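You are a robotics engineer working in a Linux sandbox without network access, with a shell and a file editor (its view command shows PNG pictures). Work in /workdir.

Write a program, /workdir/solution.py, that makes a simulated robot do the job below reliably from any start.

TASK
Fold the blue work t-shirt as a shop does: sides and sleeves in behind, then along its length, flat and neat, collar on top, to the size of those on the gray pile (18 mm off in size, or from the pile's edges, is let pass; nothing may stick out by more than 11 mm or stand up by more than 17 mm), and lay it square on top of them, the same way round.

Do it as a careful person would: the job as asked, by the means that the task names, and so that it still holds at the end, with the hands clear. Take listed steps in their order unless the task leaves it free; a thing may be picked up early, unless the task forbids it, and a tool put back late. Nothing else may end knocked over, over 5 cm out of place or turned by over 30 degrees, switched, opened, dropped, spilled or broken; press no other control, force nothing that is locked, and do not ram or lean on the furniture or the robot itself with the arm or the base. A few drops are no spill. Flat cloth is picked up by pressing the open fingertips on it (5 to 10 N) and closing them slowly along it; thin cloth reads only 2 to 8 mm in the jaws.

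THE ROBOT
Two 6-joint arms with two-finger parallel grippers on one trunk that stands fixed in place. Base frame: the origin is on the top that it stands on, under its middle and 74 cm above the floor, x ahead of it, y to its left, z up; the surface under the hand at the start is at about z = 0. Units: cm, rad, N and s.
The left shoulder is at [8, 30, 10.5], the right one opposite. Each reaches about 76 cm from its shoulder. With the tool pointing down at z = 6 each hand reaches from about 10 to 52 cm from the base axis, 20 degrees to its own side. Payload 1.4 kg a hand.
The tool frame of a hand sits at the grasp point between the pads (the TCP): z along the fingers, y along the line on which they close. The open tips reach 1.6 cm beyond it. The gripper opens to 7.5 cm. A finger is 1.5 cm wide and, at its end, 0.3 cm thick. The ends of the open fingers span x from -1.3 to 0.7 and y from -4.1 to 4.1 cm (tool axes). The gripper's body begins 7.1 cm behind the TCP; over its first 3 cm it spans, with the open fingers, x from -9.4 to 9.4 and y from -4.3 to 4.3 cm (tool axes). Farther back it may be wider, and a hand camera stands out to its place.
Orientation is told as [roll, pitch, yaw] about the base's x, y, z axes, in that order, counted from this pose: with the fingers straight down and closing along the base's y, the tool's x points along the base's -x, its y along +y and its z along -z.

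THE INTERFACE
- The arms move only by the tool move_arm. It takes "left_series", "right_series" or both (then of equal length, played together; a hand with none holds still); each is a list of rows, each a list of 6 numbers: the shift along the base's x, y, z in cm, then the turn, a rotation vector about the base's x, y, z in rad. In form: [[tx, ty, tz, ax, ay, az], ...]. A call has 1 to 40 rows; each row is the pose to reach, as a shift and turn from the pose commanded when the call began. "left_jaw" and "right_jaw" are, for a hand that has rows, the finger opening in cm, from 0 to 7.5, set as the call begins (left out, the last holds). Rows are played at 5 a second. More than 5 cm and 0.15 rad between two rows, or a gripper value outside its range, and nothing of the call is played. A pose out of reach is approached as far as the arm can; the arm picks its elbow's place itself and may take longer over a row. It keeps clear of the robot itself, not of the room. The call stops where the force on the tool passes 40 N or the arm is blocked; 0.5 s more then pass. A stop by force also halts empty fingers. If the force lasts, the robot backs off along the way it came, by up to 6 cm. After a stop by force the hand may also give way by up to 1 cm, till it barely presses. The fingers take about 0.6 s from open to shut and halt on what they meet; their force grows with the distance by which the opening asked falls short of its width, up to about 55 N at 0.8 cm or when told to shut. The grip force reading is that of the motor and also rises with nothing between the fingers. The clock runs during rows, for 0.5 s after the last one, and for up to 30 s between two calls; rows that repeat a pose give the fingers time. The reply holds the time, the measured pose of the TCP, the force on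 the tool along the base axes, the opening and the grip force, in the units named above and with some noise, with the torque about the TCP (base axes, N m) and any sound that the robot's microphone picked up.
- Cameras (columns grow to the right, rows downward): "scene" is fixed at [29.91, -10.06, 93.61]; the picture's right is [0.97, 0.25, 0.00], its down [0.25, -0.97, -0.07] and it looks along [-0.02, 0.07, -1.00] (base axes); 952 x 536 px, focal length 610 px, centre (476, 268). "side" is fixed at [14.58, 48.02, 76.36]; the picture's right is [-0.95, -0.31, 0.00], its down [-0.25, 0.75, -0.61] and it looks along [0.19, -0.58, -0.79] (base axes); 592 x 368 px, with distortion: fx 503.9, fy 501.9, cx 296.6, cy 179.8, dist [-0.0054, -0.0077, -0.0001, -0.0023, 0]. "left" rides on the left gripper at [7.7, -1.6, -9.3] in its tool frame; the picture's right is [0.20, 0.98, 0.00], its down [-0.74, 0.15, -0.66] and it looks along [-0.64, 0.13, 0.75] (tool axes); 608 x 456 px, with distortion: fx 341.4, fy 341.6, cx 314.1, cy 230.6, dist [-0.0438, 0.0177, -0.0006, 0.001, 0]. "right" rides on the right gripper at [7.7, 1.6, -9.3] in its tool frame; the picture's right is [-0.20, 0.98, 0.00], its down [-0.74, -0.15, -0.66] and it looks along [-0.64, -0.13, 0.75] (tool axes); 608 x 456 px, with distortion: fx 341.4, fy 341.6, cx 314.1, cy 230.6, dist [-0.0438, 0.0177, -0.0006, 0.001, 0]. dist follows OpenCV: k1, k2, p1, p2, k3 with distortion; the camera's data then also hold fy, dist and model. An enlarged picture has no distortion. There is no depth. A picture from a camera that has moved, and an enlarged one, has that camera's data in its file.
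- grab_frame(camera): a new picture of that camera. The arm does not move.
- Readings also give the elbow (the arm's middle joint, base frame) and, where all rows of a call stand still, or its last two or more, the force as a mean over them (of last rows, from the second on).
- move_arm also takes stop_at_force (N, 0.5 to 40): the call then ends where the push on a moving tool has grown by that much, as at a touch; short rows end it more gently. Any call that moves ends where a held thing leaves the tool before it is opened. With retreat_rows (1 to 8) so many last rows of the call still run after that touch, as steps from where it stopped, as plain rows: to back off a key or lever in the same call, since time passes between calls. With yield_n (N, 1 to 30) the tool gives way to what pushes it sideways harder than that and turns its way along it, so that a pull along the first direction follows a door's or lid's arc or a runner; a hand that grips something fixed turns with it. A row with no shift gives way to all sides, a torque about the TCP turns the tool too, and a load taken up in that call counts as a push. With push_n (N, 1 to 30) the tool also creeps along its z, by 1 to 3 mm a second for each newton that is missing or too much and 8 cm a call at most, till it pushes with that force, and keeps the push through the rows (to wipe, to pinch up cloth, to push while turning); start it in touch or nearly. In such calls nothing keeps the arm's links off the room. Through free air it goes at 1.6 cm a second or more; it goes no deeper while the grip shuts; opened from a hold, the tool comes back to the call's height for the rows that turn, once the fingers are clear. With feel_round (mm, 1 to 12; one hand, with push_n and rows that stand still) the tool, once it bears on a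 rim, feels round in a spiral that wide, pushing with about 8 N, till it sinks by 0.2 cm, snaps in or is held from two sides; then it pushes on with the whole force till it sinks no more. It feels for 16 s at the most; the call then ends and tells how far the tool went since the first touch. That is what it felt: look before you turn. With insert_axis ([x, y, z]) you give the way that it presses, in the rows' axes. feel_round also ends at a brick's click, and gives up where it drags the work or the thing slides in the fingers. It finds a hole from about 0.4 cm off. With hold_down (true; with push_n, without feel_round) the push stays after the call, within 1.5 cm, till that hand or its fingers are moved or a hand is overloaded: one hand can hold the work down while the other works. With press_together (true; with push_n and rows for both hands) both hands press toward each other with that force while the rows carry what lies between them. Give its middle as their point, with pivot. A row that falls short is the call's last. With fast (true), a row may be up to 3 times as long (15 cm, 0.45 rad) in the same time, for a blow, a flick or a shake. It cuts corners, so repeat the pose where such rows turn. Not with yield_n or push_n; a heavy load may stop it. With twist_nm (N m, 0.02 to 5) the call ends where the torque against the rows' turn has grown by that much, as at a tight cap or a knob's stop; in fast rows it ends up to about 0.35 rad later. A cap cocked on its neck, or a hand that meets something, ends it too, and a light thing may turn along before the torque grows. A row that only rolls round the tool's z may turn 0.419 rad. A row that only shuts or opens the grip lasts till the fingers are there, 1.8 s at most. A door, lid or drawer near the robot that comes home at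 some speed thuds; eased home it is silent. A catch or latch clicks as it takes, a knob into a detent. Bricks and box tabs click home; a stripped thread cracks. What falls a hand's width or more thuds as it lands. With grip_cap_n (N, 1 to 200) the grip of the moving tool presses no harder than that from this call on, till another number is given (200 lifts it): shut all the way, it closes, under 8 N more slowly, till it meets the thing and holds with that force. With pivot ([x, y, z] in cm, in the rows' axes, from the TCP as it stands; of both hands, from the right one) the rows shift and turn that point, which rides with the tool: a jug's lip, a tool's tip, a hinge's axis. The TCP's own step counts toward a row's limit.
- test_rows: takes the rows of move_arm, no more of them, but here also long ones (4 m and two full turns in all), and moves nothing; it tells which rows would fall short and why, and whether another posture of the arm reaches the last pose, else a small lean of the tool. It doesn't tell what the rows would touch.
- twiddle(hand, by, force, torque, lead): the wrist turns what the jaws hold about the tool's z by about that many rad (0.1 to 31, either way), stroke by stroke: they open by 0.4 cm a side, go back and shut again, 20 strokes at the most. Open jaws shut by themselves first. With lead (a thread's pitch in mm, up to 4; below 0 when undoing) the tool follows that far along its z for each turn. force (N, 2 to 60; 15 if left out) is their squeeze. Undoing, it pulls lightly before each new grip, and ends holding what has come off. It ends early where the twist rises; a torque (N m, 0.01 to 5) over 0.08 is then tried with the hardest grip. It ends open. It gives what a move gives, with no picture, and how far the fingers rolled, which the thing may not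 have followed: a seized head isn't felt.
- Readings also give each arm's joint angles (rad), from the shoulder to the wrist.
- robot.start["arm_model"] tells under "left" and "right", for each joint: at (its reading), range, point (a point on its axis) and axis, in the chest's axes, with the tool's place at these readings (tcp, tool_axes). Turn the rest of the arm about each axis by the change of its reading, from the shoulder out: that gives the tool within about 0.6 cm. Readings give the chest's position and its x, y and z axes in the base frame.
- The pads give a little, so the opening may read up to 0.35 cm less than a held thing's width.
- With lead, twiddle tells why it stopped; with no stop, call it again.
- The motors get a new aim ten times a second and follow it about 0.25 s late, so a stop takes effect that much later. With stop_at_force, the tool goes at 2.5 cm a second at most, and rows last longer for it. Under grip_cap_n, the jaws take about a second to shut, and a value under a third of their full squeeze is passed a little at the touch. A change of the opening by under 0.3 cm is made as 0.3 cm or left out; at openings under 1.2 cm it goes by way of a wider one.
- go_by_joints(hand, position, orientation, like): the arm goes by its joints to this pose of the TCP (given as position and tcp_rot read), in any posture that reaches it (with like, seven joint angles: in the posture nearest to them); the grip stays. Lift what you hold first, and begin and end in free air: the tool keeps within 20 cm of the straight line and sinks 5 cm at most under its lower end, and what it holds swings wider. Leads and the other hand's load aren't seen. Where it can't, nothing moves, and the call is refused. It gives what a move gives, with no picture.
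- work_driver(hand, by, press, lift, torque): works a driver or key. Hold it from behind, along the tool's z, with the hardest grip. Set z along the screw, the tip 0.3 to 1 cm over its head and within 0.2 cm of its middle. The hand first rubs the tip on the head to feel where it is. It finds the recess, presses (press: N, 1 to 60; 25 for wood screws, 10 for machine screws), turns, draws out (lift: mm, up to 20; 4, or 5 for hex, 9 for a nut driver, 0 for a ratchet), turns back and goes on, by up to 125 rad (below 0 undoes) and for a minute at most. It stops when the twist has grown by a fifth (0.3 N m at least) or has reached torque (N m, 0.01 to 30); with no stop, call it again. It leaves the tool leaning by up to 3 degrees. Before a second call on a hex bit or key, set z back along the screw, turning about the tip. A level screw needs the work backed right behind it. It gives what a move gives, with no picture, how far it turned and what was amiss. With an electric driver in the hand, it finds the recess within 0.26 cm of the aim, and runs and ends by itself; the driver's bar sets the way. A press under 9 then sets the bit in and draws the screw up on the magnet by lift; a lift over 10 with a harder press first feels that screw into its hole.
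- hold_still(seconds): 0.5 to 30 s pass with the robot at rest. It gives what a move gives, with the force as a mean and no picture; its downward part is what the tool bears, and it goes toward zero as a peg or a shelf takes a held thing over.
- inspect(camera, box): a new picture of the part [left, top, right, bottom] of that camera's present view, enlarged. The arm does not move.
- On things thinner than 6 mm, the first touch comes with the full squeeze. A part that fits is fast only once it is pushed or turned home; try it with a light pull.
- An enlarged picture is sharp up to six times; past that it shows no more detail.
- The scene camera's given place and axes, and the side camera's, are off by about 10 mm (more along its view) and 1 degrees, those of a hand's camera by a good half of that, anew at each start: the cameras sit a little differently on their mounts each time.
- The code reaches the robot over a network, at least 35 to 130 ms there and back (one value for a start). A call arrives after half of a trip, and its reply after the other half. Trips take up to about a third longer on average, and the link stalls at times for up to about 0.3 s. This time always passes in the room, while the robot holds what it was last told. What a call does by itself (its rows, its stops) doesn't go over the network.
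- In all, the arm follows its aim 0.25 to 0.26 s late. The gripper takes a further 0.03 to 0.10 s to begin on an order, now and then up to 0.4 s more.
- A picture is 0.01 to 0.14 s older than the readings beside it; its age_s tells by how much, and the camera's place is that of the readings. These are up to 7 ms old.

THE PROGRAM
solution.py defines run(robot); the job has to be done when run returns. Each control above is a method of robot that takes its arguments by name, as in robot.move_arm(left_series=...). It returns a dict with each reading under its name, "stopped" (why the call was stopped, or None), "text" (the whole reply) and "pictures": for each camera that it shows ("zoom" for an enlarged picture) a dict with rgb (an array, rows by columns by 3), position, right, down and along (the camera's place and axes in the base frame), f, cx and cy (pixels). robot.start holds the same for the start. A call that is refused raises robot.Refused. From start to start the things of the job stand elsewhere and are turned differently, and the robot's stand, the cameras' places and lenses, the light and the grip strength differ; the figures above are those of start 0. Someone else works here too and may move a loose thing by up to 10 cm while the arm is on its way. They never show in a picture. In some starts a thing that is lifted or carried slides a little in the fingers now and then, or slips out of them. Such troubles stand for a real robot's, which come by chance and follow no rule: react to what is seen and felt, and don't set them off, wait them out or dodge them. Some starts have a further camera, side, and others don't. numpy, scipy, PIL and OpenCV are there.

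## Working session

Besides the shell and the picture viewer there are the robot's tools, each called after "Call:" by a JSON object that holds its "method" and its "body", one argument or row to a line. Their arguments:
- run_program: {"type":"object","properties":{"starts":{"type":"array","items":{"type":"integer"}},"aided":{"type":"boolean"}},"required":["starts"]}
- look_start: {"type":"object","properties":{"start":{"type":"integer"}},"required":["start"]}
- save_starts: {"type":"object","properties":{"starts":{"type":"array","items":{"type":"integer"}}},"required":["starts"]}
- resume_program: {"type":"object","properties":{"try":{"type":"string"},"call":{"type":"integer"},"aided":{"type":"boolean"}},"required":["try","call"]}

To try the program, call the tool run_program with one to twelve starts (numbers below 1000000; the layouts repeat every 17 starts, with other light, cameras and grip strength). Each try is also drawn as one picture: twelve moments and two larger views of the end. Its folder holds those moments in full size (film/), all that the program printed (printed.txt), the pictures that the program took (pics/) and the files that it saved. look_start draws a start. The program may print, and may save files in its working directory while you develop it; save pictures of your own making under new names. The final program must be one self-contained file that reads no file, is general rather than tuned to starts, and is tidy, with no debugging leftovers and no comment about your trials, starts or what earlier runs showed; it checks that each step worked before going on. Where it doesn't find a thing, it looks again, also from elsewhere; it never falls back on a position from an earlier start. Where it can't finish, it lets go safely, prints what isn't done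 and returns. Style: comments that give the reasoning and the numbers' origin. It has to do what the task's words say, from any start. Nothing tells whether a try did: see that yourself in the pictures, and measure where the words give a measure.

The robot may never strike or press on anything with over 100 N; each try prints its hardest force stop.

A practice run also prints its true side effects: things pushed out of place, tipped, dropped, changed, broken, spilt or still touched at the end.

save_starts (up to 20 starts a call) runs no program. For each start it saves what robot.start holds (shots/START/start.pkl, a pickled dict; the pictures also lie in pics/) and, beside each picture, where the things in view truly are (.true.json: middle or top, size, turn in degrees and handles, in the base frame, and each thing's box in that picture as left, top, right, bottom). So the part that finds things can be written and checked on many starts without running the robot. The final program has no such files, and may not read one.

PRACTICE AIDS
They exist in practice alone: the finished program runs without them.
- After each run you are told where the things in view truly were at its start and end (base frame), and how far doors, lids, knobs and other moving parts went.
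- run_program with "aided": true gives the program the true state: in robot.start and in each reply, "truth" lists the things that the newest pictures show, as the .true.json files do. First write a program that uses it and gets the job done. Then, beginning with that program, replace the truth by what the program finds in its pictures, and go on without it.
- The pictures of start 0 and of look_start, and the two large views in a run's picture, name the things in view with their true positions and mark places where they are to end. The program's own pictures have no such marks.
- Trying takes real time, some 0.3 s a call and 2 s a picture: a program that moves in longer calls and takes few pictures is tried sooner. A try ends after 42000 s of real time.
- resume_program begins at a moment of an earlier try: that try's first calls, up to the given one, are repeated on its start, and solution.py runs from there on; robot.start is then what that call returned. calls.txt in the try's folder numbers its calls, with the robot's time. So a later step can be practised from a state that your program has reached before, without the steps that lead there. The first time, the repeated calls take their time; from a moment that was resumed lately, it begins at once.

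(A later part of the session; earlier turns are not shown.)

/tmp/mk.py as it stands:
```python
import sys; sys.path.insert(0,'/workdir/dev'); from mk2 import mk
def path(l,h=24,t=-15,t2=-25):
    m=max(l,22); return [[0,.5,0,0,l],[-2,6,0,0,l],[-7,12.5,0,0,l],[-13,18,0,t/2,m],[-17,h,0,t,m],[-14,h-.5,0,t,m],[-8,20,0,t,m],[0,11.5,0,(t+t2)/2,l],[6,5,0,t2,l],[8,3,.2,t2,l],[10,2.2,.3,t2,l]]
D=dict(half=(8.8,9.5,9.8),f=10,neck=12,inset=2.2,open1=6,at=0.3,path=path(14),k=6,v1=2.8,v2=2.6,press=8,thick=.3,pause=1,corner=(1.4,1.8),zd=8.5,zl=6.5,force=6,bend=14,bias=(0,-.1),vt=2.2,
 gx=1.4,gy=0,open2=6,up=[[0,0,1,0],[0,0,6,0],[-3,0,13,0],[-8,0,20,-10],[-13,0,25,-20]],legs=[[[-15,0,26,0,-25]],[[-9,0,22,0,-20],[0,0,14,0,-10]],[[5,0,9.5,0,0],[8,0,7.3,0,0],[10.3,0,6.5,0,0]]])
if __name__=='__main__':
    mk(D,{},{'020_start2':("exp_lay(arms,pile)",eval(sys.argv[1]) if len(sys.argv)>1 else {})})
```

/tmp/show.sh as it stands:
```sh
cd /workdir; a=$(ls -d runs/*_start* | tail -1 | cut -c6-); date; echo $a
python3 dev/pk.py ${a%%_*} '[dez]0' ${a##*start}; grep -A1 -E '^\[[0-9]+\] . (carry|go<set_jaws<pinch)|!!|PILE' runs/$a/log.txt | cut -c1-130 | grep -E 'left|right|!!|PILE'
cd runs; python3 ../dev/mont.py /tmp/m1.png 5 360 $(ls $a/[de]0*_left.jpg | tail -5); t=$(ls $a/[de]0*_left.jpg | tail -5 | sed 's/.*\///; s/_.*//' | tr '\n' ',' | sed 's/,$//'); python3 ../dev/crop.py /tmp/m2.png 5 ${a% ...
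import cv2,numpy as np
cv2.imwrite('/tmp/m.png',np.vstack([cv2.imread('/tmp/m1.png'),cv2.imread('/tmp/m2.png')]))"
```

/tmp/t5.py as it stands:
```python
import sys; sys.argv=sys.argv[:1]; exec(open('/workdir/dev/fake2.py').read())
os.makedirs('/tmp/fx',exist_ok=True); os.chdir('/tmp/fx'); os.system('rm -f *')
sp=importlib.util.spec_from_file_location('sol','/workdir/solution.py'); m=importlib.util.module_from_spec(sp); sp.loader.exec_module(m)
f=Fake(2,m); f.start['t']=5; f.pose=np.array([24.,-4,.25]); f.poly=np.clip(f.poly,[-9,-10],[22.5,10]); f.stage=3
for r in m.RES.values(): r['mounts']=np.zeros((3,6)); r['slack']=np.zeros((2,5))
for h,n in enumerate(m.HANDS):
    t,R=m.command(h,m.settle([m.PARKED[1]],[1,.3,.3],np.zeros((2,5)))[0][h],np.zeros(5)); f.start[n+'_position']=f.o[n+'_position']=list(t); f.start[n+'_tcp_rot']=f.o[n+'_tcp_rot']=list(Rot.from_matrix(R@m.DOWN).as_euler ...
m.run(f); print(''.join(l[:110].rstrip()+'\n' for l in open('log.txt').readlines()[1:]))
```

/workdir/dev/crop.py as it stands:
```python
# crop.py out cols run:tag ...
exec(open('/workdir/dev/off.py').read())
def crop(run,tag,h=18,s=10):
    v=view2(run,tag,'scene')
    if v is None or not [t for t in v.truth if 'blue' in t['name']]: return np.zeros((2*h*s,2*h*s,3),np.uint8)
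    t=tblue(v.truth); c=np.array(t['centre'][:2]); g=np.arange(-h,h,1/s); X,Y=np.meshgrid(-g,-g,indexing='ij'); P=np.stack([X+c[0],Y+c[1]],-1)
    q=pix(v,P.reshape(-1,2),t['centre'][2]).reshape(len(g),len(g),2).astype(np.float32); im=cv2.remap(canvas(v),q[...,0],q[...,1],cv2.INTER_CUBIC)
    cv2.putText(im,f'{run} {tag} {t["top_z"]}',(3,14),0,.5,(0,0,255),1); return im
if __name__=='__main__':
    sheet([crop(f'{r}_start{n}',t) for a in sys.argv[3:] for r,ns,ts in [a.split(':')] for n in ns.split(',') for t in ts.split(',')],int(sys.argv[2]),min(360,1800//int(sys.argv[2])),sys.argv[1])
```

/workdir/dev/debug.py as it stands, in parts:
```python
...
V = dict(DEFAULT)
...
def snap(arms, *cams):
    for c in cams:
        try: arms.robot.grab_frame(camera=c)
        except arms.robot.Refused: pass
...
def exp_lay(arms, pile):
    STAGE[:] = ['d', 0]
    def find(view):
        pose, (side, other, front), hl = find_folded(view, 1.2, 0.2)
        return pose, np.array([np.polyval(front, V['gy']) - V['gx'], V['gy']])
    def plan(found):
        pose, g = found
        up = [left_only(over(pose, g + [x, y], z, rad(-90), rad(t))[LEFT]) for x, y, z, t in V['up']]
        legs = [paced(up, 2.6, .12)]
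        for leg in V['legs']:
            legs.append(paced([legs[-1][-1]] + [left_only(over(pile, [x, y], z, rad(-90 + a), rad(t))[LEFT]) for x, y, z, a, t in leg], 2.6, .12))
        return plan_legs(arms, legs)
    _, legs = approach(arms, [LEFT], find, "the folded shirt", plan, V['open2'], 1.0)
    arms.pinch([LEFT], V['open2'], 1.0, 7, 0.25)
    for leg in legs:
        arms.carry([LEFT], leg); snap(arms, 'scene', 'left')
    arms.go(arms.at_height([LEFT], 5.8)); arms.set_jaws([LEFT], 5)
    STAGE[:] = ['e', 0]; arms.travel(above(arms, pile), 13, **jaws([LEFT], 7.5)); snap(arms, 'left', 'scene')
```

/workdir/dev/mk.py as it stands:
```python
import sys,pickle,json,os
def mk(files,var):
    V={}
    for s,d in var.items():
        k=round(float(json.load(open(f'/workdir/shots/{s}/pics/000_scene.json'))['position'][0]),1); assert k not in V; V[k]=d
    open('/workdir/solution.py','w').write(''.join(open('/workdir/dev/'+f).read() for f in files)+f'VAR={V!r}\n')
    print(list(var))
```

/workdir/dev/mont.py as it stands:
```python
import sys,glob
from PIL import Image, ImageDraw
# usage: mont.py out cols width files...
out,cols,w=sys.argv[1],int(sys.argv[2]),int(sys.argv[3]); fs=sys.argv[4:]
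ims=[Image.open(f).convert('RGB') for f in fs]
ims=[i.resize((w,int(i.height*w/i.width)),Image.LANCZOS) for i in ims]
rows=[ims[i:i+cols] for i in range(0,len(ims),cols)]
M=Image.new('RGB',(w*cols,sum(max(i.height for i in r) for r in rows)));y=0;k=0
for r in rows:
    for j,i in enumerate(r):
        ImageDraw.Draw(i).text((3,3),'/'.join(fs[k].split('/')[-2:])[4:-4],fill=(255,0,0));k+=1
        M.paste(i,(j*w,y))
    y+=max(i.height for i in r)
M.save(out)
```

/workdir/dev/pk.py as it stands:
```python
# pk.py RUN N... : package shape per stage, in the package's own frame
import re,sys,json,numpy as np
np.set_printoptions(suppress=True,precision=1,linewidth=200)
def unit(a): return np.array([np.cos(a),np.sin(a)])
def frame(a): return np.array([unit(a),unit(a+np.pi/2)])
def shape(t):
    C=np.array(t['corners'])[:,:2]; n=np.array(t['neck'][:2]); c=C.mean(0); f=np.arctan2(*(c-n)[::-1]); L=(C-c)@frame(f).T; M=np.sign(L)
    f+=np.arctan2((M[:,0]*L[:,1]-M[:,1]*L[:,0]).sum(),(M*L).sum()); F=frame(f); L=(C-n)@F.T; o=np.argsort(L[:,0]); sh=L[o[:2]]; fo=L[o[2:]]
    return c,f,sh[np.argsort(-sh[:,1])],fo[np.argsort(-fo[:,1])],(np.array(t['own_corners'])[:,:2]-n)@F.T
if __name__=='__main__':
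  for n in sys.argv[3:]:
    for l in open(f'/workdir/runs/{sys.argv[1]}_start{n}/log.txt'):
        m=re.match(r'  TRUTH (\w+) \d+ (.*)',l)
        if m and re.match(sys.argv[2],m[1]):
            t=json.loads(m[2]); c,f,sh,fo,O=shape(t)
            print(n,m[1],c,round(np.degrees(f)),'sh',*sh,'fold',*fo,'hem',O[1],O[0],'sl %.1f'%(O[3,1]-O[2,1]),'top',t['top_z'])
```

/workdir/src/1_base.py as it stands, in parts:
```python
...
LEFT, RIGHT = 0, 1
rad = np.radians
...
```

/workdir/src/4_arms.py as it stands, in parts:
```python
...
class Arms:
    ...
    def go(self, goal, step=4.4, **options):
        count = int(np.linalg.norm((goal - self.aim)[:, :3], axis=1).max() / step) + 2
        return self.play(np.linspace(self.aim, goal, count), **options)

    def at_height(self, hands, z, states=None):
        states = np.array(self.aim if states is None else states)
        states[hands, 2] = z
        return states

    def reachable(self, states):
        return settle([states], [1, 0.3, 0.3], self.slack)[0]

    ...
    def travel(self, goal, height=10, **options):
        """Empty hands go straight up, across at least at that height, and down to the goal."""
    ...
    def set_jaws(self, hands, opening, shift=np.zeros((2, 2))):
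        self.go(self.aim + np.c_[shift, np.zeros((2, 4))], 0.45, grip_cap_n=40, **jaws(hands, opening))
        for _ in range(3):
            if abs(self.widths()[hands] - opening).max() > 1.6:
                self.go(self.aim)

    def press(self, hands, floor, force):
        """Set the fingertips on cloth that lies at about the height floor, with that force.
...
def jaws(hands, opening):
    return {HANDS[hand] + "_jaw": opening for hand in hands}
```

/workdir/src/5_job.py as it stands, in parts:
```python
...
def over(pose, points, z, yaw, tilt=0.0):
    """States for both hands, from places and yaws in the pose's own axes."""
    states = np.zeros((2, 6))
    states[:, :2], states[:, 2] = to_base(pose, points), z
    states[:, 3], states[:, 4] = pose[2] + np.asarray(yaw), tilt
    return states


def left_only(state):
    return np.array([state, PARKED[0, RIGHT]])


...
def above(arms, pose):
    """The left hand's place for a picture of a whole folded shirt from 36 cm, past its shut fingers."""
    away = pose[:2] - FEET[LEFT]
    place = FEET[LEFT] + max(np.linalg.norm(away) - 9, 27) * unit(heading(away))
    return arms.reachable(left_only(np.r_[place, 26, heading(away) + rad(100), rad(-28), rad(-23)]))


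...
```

View /tmp/m.png

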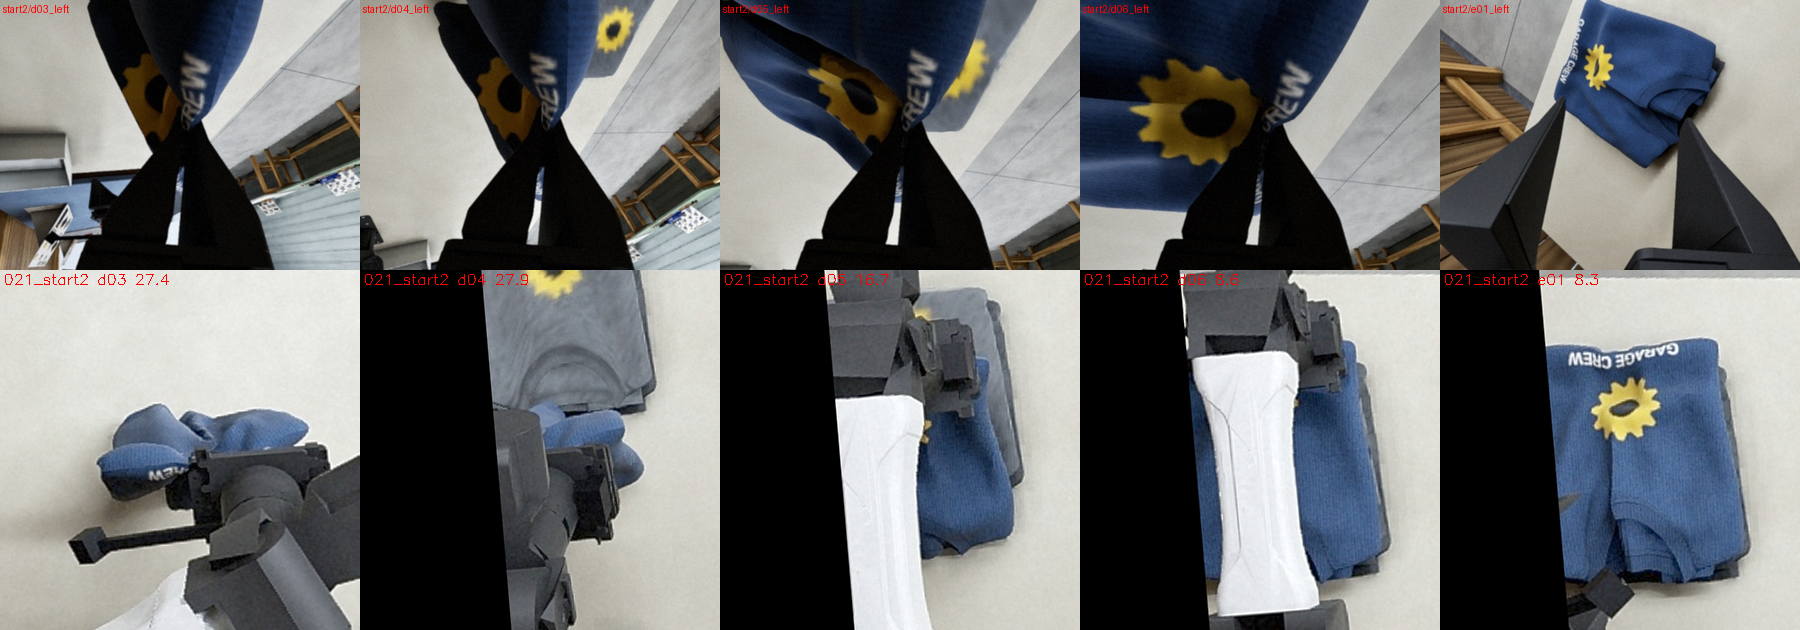

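```bash
cd /workdir; python3 /tmp/mk.py "dict(up=[[0,0,1,0],[0,0,6,0],[-2,0,12,0],[-5,0,17,-5]],legs=[[[-11,-14,18,15,-10],[-10,2,18,15,-10]],[[-6,3,17,8,-10],[0,2,14,0,-5]],[[5,.7,9.5,0,0],[8,0,7.3,0,0],[10.3,0,6.5,0,0]]])"; sed -i "s/arms.travel(above(arms, pile), 13, \*\*jaws(\[LEFT\], 7.5)); snap(arms, 'left', 'scene')/arms.travel(above(arms, pile), 13, **jaws([LEFT], 7.5)); snap(arms, 'left', 'scene', 'side')/" dev/debug.py
```

```text
[] ['020_start2']
```

Call:
{"method": "resume_program", "body": {
  "try": "020_start2",
  "call": 66,
  "aided": true
}}

```text
start 2: the program ran to its end; ended at 147 s after 26 calls; force stops 0; side effects: none; picture: runs/022_start2/film.png
truly, at the start (base frame, cm): blue work t-shirt middle [38.2, -10.4, 0.2], its own corners (two of the hem, then the upper outer ends) [[52.4, 18.0, 0.2], [16.4, 12.6, 0.3], [13.0, -27.0, 0.3], [67.2, -18.9, 0.3]], the middle of its top edge [41.5, -32.5, 0.2], 100% lying open; folded gray t-shirt middle [48.3, 37.5, 3.1], turned 97.0 degrees; folded gray t-shirt middle [47.1, 36.5, 1.0], turned 94.0 degrees; white wash tub middle [7.0, -56.0, 3.5], turned 90.0 degrees
truly, at the end (base frame, cm): blue work t-shirt middle [48.9, 37.8, 5.4], its own corners (two of the hem, then the upper outer ends) [[37.1, 30.6, 4.8], [37.1, 40.3, 4.9], [41.9, 36.6, 5.4], [45.3, 38.0, 4.6]], the middle of its top edge [37.8, 36.8, 4.4], 27% lying open; folded gray t-shirt middle [48.3, 37.5, 3.1], turned 97.0 degrees; white wash tub middle [7.0, -56.0, 3.5], turned 90.0 degrees; folded gray t-shirt middle [47.1, 36.5, 1.0], turned 94.0 degrees
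```

```bash
bash /tmp/show.sh
```

```text
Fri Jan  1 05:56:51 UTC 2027
022_start2
2 d01 [35.7 -1.9] 14 sh [ 0.7 12.2] [  1.1 -10.2] fold [22.2 10.4] [21.9 -8.5] hem [1.2 5.6] [ 1.2 -3.1] sl 1.6 top 4.0
2 d02 [35.7 -1.9] 14 sh [ 0.7 12.2] [  1.1 -10.2] fold [22.2 10.4] [21.9 -8.5] hem [1.2 5.6] [ 1.2 -3.1] sl 1.6 top 4.0
2 d03 [37.  -1.1] 10 sh [ 2.  11.9] [  0.9 -10.1] fold [12.2  9.8] [13.1 -7.8] hem [2.2 5.2] [ 0.6 -4. ] sl 1.5 top 19.4
2 d04 [35.4 36.1] 27 sh [-0.6 11.8] [-2.1 -8.2] fold [10.1 11.1] [10.3 -6.2] hem [0.6 4. ] [-2.5 -5.9] sl 0.9 top 20.7
2 d05 [41.5 37.6] 9 sh [ 0.5 12. ] [ -0.6 -11.1] fold [15.9 10.1] [15.6 -7.9] hem [-1.5  3.3] [-1.7 -7.4] sl 1.2 top 16.7
2 d06 [48.9 38. ] 3 sh [ 1.4 12.4] [  0.9 -11.3] fold [21.   9.8] [21.5 -8.7] hem [-0.6  3.5] [-1.1 -6.2] sl 1.3 top 8.8
2 e01 [49.2 37.9] 3 sh [ 1.3 12.2] [  1.  -11.3] fold [21.7 10.1] [21.8 -8.8] hem [-0.5  3.5] [-1.  -6.2] sl 1.2 top 7.7
2 z00 [49.2 37.9] 3 sh [ 1.3 12.2] [  1.  -11.3] fold [21.7 10.1] [21.8 -8.8] hem [-0.5  3.5] [-1.  -6.2] sl 1.2 top 7.7
  PILE d01 [48.3, 37.5, 3.1] 7.0
  PILE d01 [47.1, 36.5, 1.0] 4.0
     left [44.65 -0.15  0.56] [-77.   0.   6.] err [-0.19 -0.1   1.29] F [5.8, -6.2, 5.9] w 0.59
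     left [39.82 -1.24 16.48] [-78.  14.   9.] err [-0.16 -0.05 -0.52] F [1.7, -1.9, 0.3] w 0.59
     left [38.17 38.14 17.85] [-68.   5.   2.] err [ 0.04 -0.13 -0.15] F [2.6, -0.4, 1.3] w 0.59
     left [47.71 39.46 13.97] [-82.   4.   1.] err [-0.34 -0.02 -0.03] F [3.9, 1.2, 1.6] w 0.59
     left [58.01 38.74  6.35] [-83.   7.   0.] err [-0.52 -0.01 -0.15] F [-8.7, -0.9, -2.1] w 0.59
```

View /tmp/m.png

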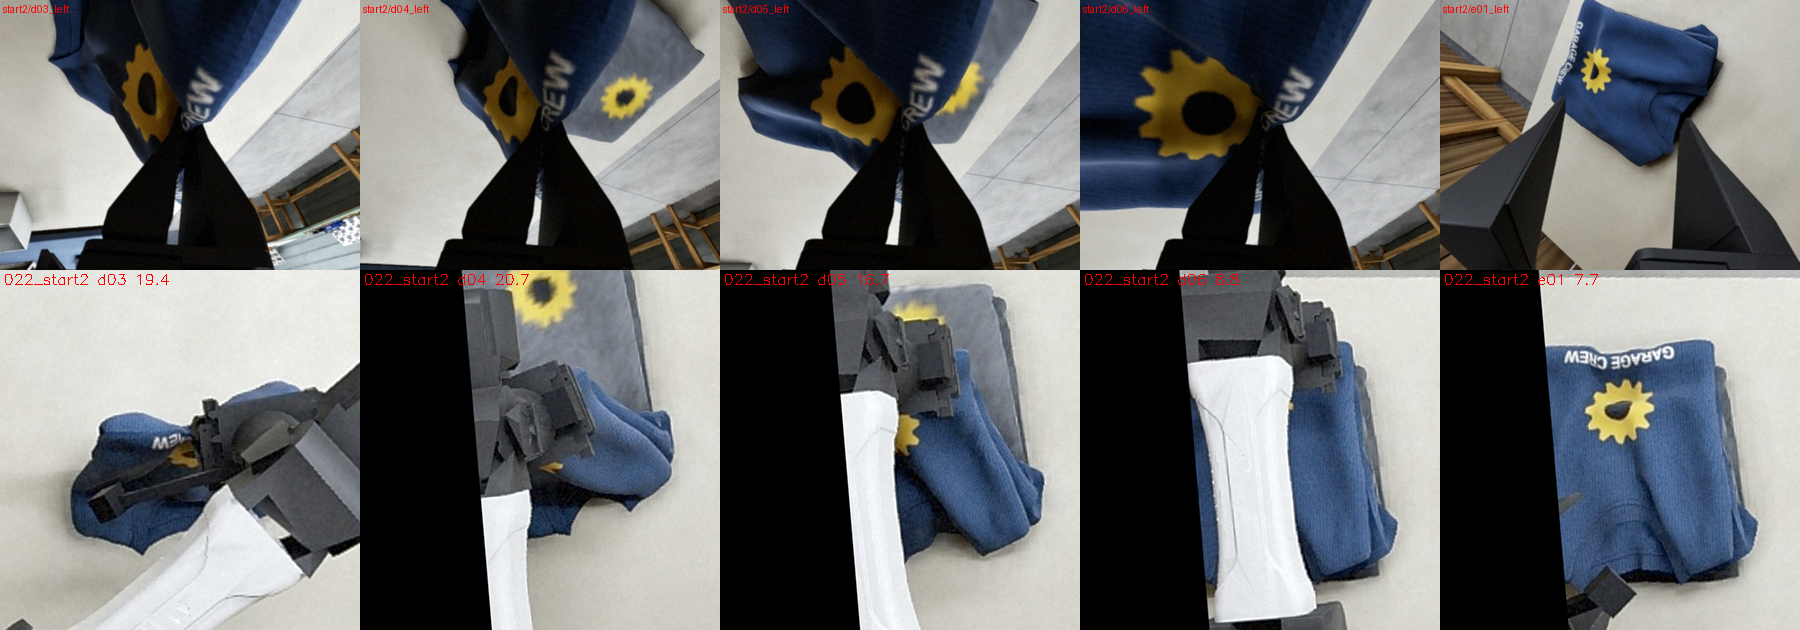

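```bash
cd /workdir; grep -h -E 'TRUTH (d0[34]|e01)' runs/021_start2/log.txt | cut -c1-330; cat >> dev/debug.py <<'E'
    for x, y, yaw, o1, o2, force in V['pats']:
        arms.travel(arms.reachable(left_only(over(pile, [x, y], 9.5, rad(yaw))[LEFT])), 10, **jaws([LEFT], o1))
        arms.press([LEFT], 5.2, force)
        if o2 != o1: arms.set_jaws([LEFT], o2)
        arms.go(arms.at_height([LEFT], 10), 2.5); snap(arms, 'scene', 'left')
    if V['pats']:
        arms.travel(above(arms, pile), 13, **jaws([LEFT], 7.5)); snap(arms, 'left', 'scene', 'side')
E
python3 /tmp/mk.py "dict(up=[[0,0,1,0],[0,0,6,0],[-3,0,13,0],[-8,0,20,-10],[-13,0,25,-20],[-13,0,29,-25]],legs=[[[-14,0,29,0,-30],[-14,0,27,0,-28]],[[-11,0,25,0,-25],[-6,0,21,0,-20],[0,0,14,0,-10]],[[5,0,9.5,0,0],[8,0,7.3,0,0],[10.3,0,6.5,0,0]]],pats=[(-6,0,0,4,7.5,4)])"; timeout 100 python3 /tmp/t5.py | grep -A1 -E '!!|Error'
```

```text
  TRUTH d03 9 {"centre": [32.2, -3.3, 15.0], "corners": [[36.7, -9.8, 16.4], [31.8, 6.9, 22.1], [27.6, 2.3, 11.1], [30.3, -12.3, 6.2]], "top_z": 27.4, "own_corners": [[30.2, -6.0, 3.0], [35.5, -2.5, 2.8], [28.8, -4.1, 8.5], [34.5, -3.2, 10.3]], "lies_open": 0.09, "neck": [26.7, -3.9, 4.8]}
  TRUTH d04 12 {"centre": [32.1, 35.5, 16.2], "corners": [[37.8, 38.3, 6.8], [29.4, 43.7, 23.0], [29.0, 27.7, 5.9], [35.7, 26.7, 25.5]], "top_z": 27.9, "own_corners": [[30.0, 33.9, 3.7], [34.9, 38.0, 4.5], [29.4, 35.7, 9.4], [34.9, 36.7, 11.7]], "lies_open": 0.09, "neck": [28.0, 35.7, 5.6]}
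  TRUTH e01 24 {"centre": [48.9, 37.8, 5.5], "corners": [[60.3, 28.8, 6.0], [59.1, 47.7, 5.6], [37.7, 47.5, 5.5], [39.4, 26.4, 5.1]], "top_z": 8.3, "own_corners": [[36.5, 33.2, 4.9], [37.2, 41.7, 4.7], [41.7, 36.2, 6.6], [44.9, 39.7, 5.6]], "lies_open": 0.27, "neck": [37.5, 37.1, 6.6]}
[] ['020_start2']
```

Call:
{"method": "resume_program", "body": {
  "try": "020_start2",
  "call": 66,
  "aided": true
}}

```text
start 2: the program ran to its end; ended at 164 s after 38 calls; force stops 0; side effects: none; picture: runs/023_start2/film.png
truly, at the start (base frame, cm): blue work t-shirt middle [38.2, -10.4, 0.2], its own corners (two of the hem, then the upper outer ends) [[52.4, 18.0, 0.2], [16.4, 12.6, 0.3], [13.0, -27.0, 0.3], [67.2, -18.9, 0.3]], the middle of its top edge [41.5, -32.5, 0.2], 100% lying open; folded gray t-shirt middle [48.3, 37.5, 3.1], turned 97.0 degrees; folded gray t-shirt middle [47.1, 36.5, 1.0], turned 94.0 degrees; white wash tub middle [7.0, -56.0, 3.5], turned 90.0 degrees
truly, at the end (base frame, cm): blue work t-shirt middle [48.8, 37.7, 5.5], its own corners (two of the hem, then the upper outer ends) [[36.5, 33.2, 4.7], [38.7, 40.8, 4.5], [41.6, 36.2, 5.6], [43.9, 38.7, 4.9]], the middle of its top edge [37.7, 37.0, 5.3], 26% lying open; folded gray t-shirt middle [48.3, 37.5, 3.1], turned 97.0 degrees; white wash tub middle [7.0, -56.0, 3.5], turned 90.0 degrees; folded gray t-shirt middle [47.1, 36.5, 1.0], turned 94.0 degrees
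```

```bash
bash /tmp/show.sh
```

```text
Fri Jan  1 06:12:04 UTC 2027
023_start2
2 d01 [35.7 -1.9] 14 sh [ 0.7 12.2] [  1.1 -10.2] fold [22.2 10.4] [21.9 -8.5] hem [1.2 5.6] [ 1.2 -3.1] sl 1.6 top 4.0
2 d02 [35.7 -1.9] 14 sh [ 0.7 12.2] [  1.1 -10.2] fold [22.2 10.4] [21.9 -8.5] hem [1.2 5.6] [ 1.2 -3.1] sl 1.6 top 4.0
2 d03 [32.  -2.7] 14 sh [3.6 6.6] [ 1.2 -9.1] fold [7.9 8.6] [ 7.8 -8.6] hem [ 8.8 -1.7] [ 2.5 -3.6] sl -1.2 top 31.1
2 d04 [33.5 35. ] -7 sh [-0.5  7. ] [ 1.3 -8. ] fold [7.  5.1] [ 8.  -8.9] hem [6.6 2.3] [ 1.3 -2.3] sl 1.0 top 28.9
2 d05 [41.4 36.8] 4 sh [0.1 5.1] [ 0.1 -9.7] fold [16.4  6.7] [ 16.8 -11.7] hem [4.4 0.8] [ 0.6 -4.9] sl 1.8 top 16.7
2 d06 [48.6 37.5] 4 sh [0.5 8.5] [  0.6 -10.5] fold [21.5  8.3] [ 21.6 -10.5] hem [1.3 2.6] [-1.3 -3.7] sl 2.7 top 9.3
2 e01 [48.7 37.4] 4 sh [0.4 8.6] [  0.4 -10.8] fold [21.8  8.5] [ 21.6 -10.5] hem [1.2 2.8] [-1.4 -3.7] sl 2.8 top 9.3
2 e02 [48.7 37.2] 5 sh [0.3 9.4] [  0.3 -11.1] fold [21.9  8.8] [ 21.6 -10.2] hem [1.3 3.7] [-1.5 -3.7] sl 2.3 top 8.1
2 e03 [48.7 37.2] 5 sh [0.3 9.4] [  0.3 -11.1] fold [21.9  8.8] [ 21.6 -10.2] hem [1.3 3.7] [-1.5 -3.7] sl 2.3 top 8.1
2 z00 [48.7 37.2] 5 sh [0.3 9.4] [  0.3 -11.1] fold [21.9  8.8] [ 21.6 -10.2] hem [1.3 3.7] [-1.5 -3.7] sl 2.3 top 8.1
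  PILE d01 [48.3, 37.5, 3.1] 7.0
  PILE d01 [47.1, 36.5, 1.0] 4.0
     left [44.61 -0.22  0.54] [-76.   0.   6.] err [-0.24 -0.18  1.27] F [-2.4, 2.4, 2.4] w 0.59
     left [32.03 -3.   28.29] [-79.  21.  23.] err [-0.16  0.02 -0.71] F [1.3, -3.2, 2.1] w 0.59
     left [34.02 35.64 26.87] [-82.  22.   3.] err [-0.39 -0.15 -0.13] F [0.2, 1.1, 2.4] w 0.59
     left [48.25 37.42 14.11] [-83.   5.   0.] err [-0.05 -0.08  0.11] F [-3.2, -0.6, -1.7] w 0.59
     left [57.98 38.62  5.89] [-83.   7.   0.] err [-0.55 -0.14 -0.61] F [9.4, 0.5, 1.8] w 0.59
```

View /tmp/m.png

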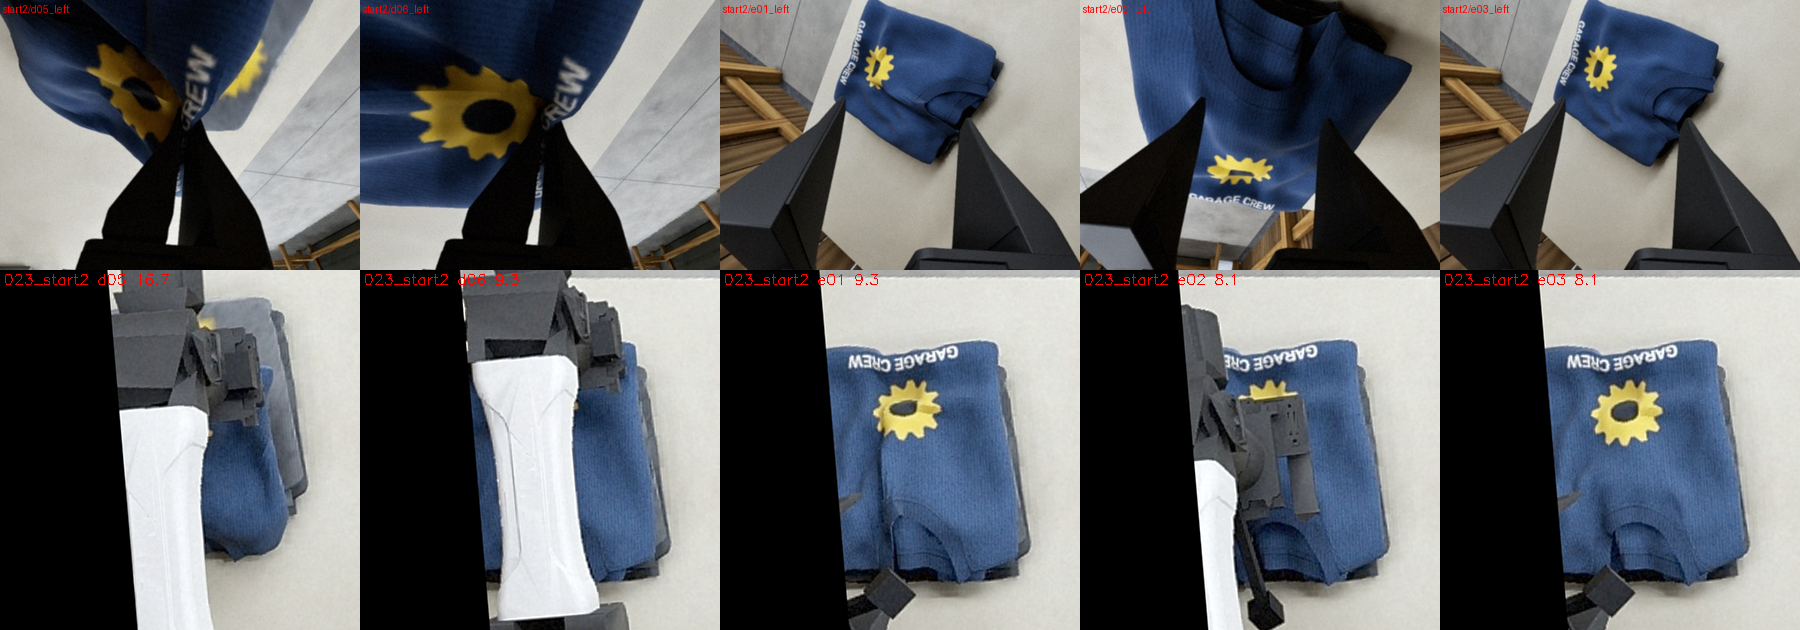

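```bash
cd /workdir; ls; wc -l src/*.py dev/*.py; cat /tmp/mk.py; ls runs 2>/dev/null | tail -20
```

```text
dev
old
pics
runs
shots
solution.py
src
start0
    69 src/1_base.py
   161 src/2_arm.py
   341 src/3_vision.py
   156 src/4_arms.py
   378 src/5_job.py
   104 dev/base0.py
   143 dev/base1.py
   179 dev/base2.py
   234 dev/base3.py
   249 dev/base4.py
    52 dev/c6.py
    72 dev/c7.py
    10 dev/crop.py
    90 dev/debug.py
    28 dev/e1.py
    19 dev/e2.py
    77 dev/e3.py
   107 dev/e4.py
    17 dev/e5.py
    67 dev/e6.py
   100 dev/e7.py
    39 dev/fake.py
    54 dev/fake2.py
    35 dev/kin.py
     7 dev/mk.py
    10 dev/mk2.py
    17 dev/mk_run.py
    14 dev/mont.py
    44 dev/off.py
    19 dev/p1.py
    32 dev/p2.py
    14 dev/pinchlog.py
    16 dev/pk.py
    51 dev/pnp.py
    42 dev/pnp2.py
    20 dev/reg.py
    20 dev/stops.py
    13 dev/top.py
    14 dev/top2.py
    13 dev/tr.py
    18 dev/tr2.py
    21 dev/vis0.py
  3166 total
import sys; sys.path.insert(0,'/workdir/dev'); from mk2 import mk
def path(l,h=24,t=-15,t2=-25):
    m=max(l,22); return [[0,.5,0,0,l],[-2,6,0,0,l],[-7,12.5,0,0,l],[-13,18,0,t/2,m],[-17,h,0,t,m],[-14,h-.5,0,t,m],[-8,20,0,t,m],[0,11.5,0,(t+t2)/2,l],[6,5,0,t2,l],[8,3,.2,t2,l],[10,2.2,.3,t2,l]]
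D=dict(half=(8.8,9.5,9.8),f=10,neck=12,inset=2.2,open1=6,at=0.3,path=path(14),k=6,v1=2.8,v2=2.6,press=8,thick=.3,pause=1,corner=(1.4,1.8),zd=8.5,zl=6.5,force=6,bend=14,bias=(0,-.1),vt=2.2,
 gx=1.4,gy=0,open2=6,up=[[0,0,1,0],[0,0,6,0],[-3,0,13,0],[-8,0,20,-10],[-13,0,25,-20]],legs=[[[-15,0,26,0,-25]],[[-9,0,22,0,-20],[0,0,14,0,-10]],[[5,0,9.5,0,0],[8,0,7.3,0,0],[10.3,0,6.5,0,0]]])
if __name__=='__main__':
    mk(D,{},{'020_start2':("exp_lay(arms,pile)",eval(sys.argv[1]) if len(sys.argv)>1 else {})})
014_start2
015_start0
016_start2
017_start0
018_start2
020_start0
020_start1
020_start10
020_start12
020_start14
020_start2
020_start4
020_start5
020_start6
020_start7
020_start8
020_start9
021_start2
022_start2
023_start2
```

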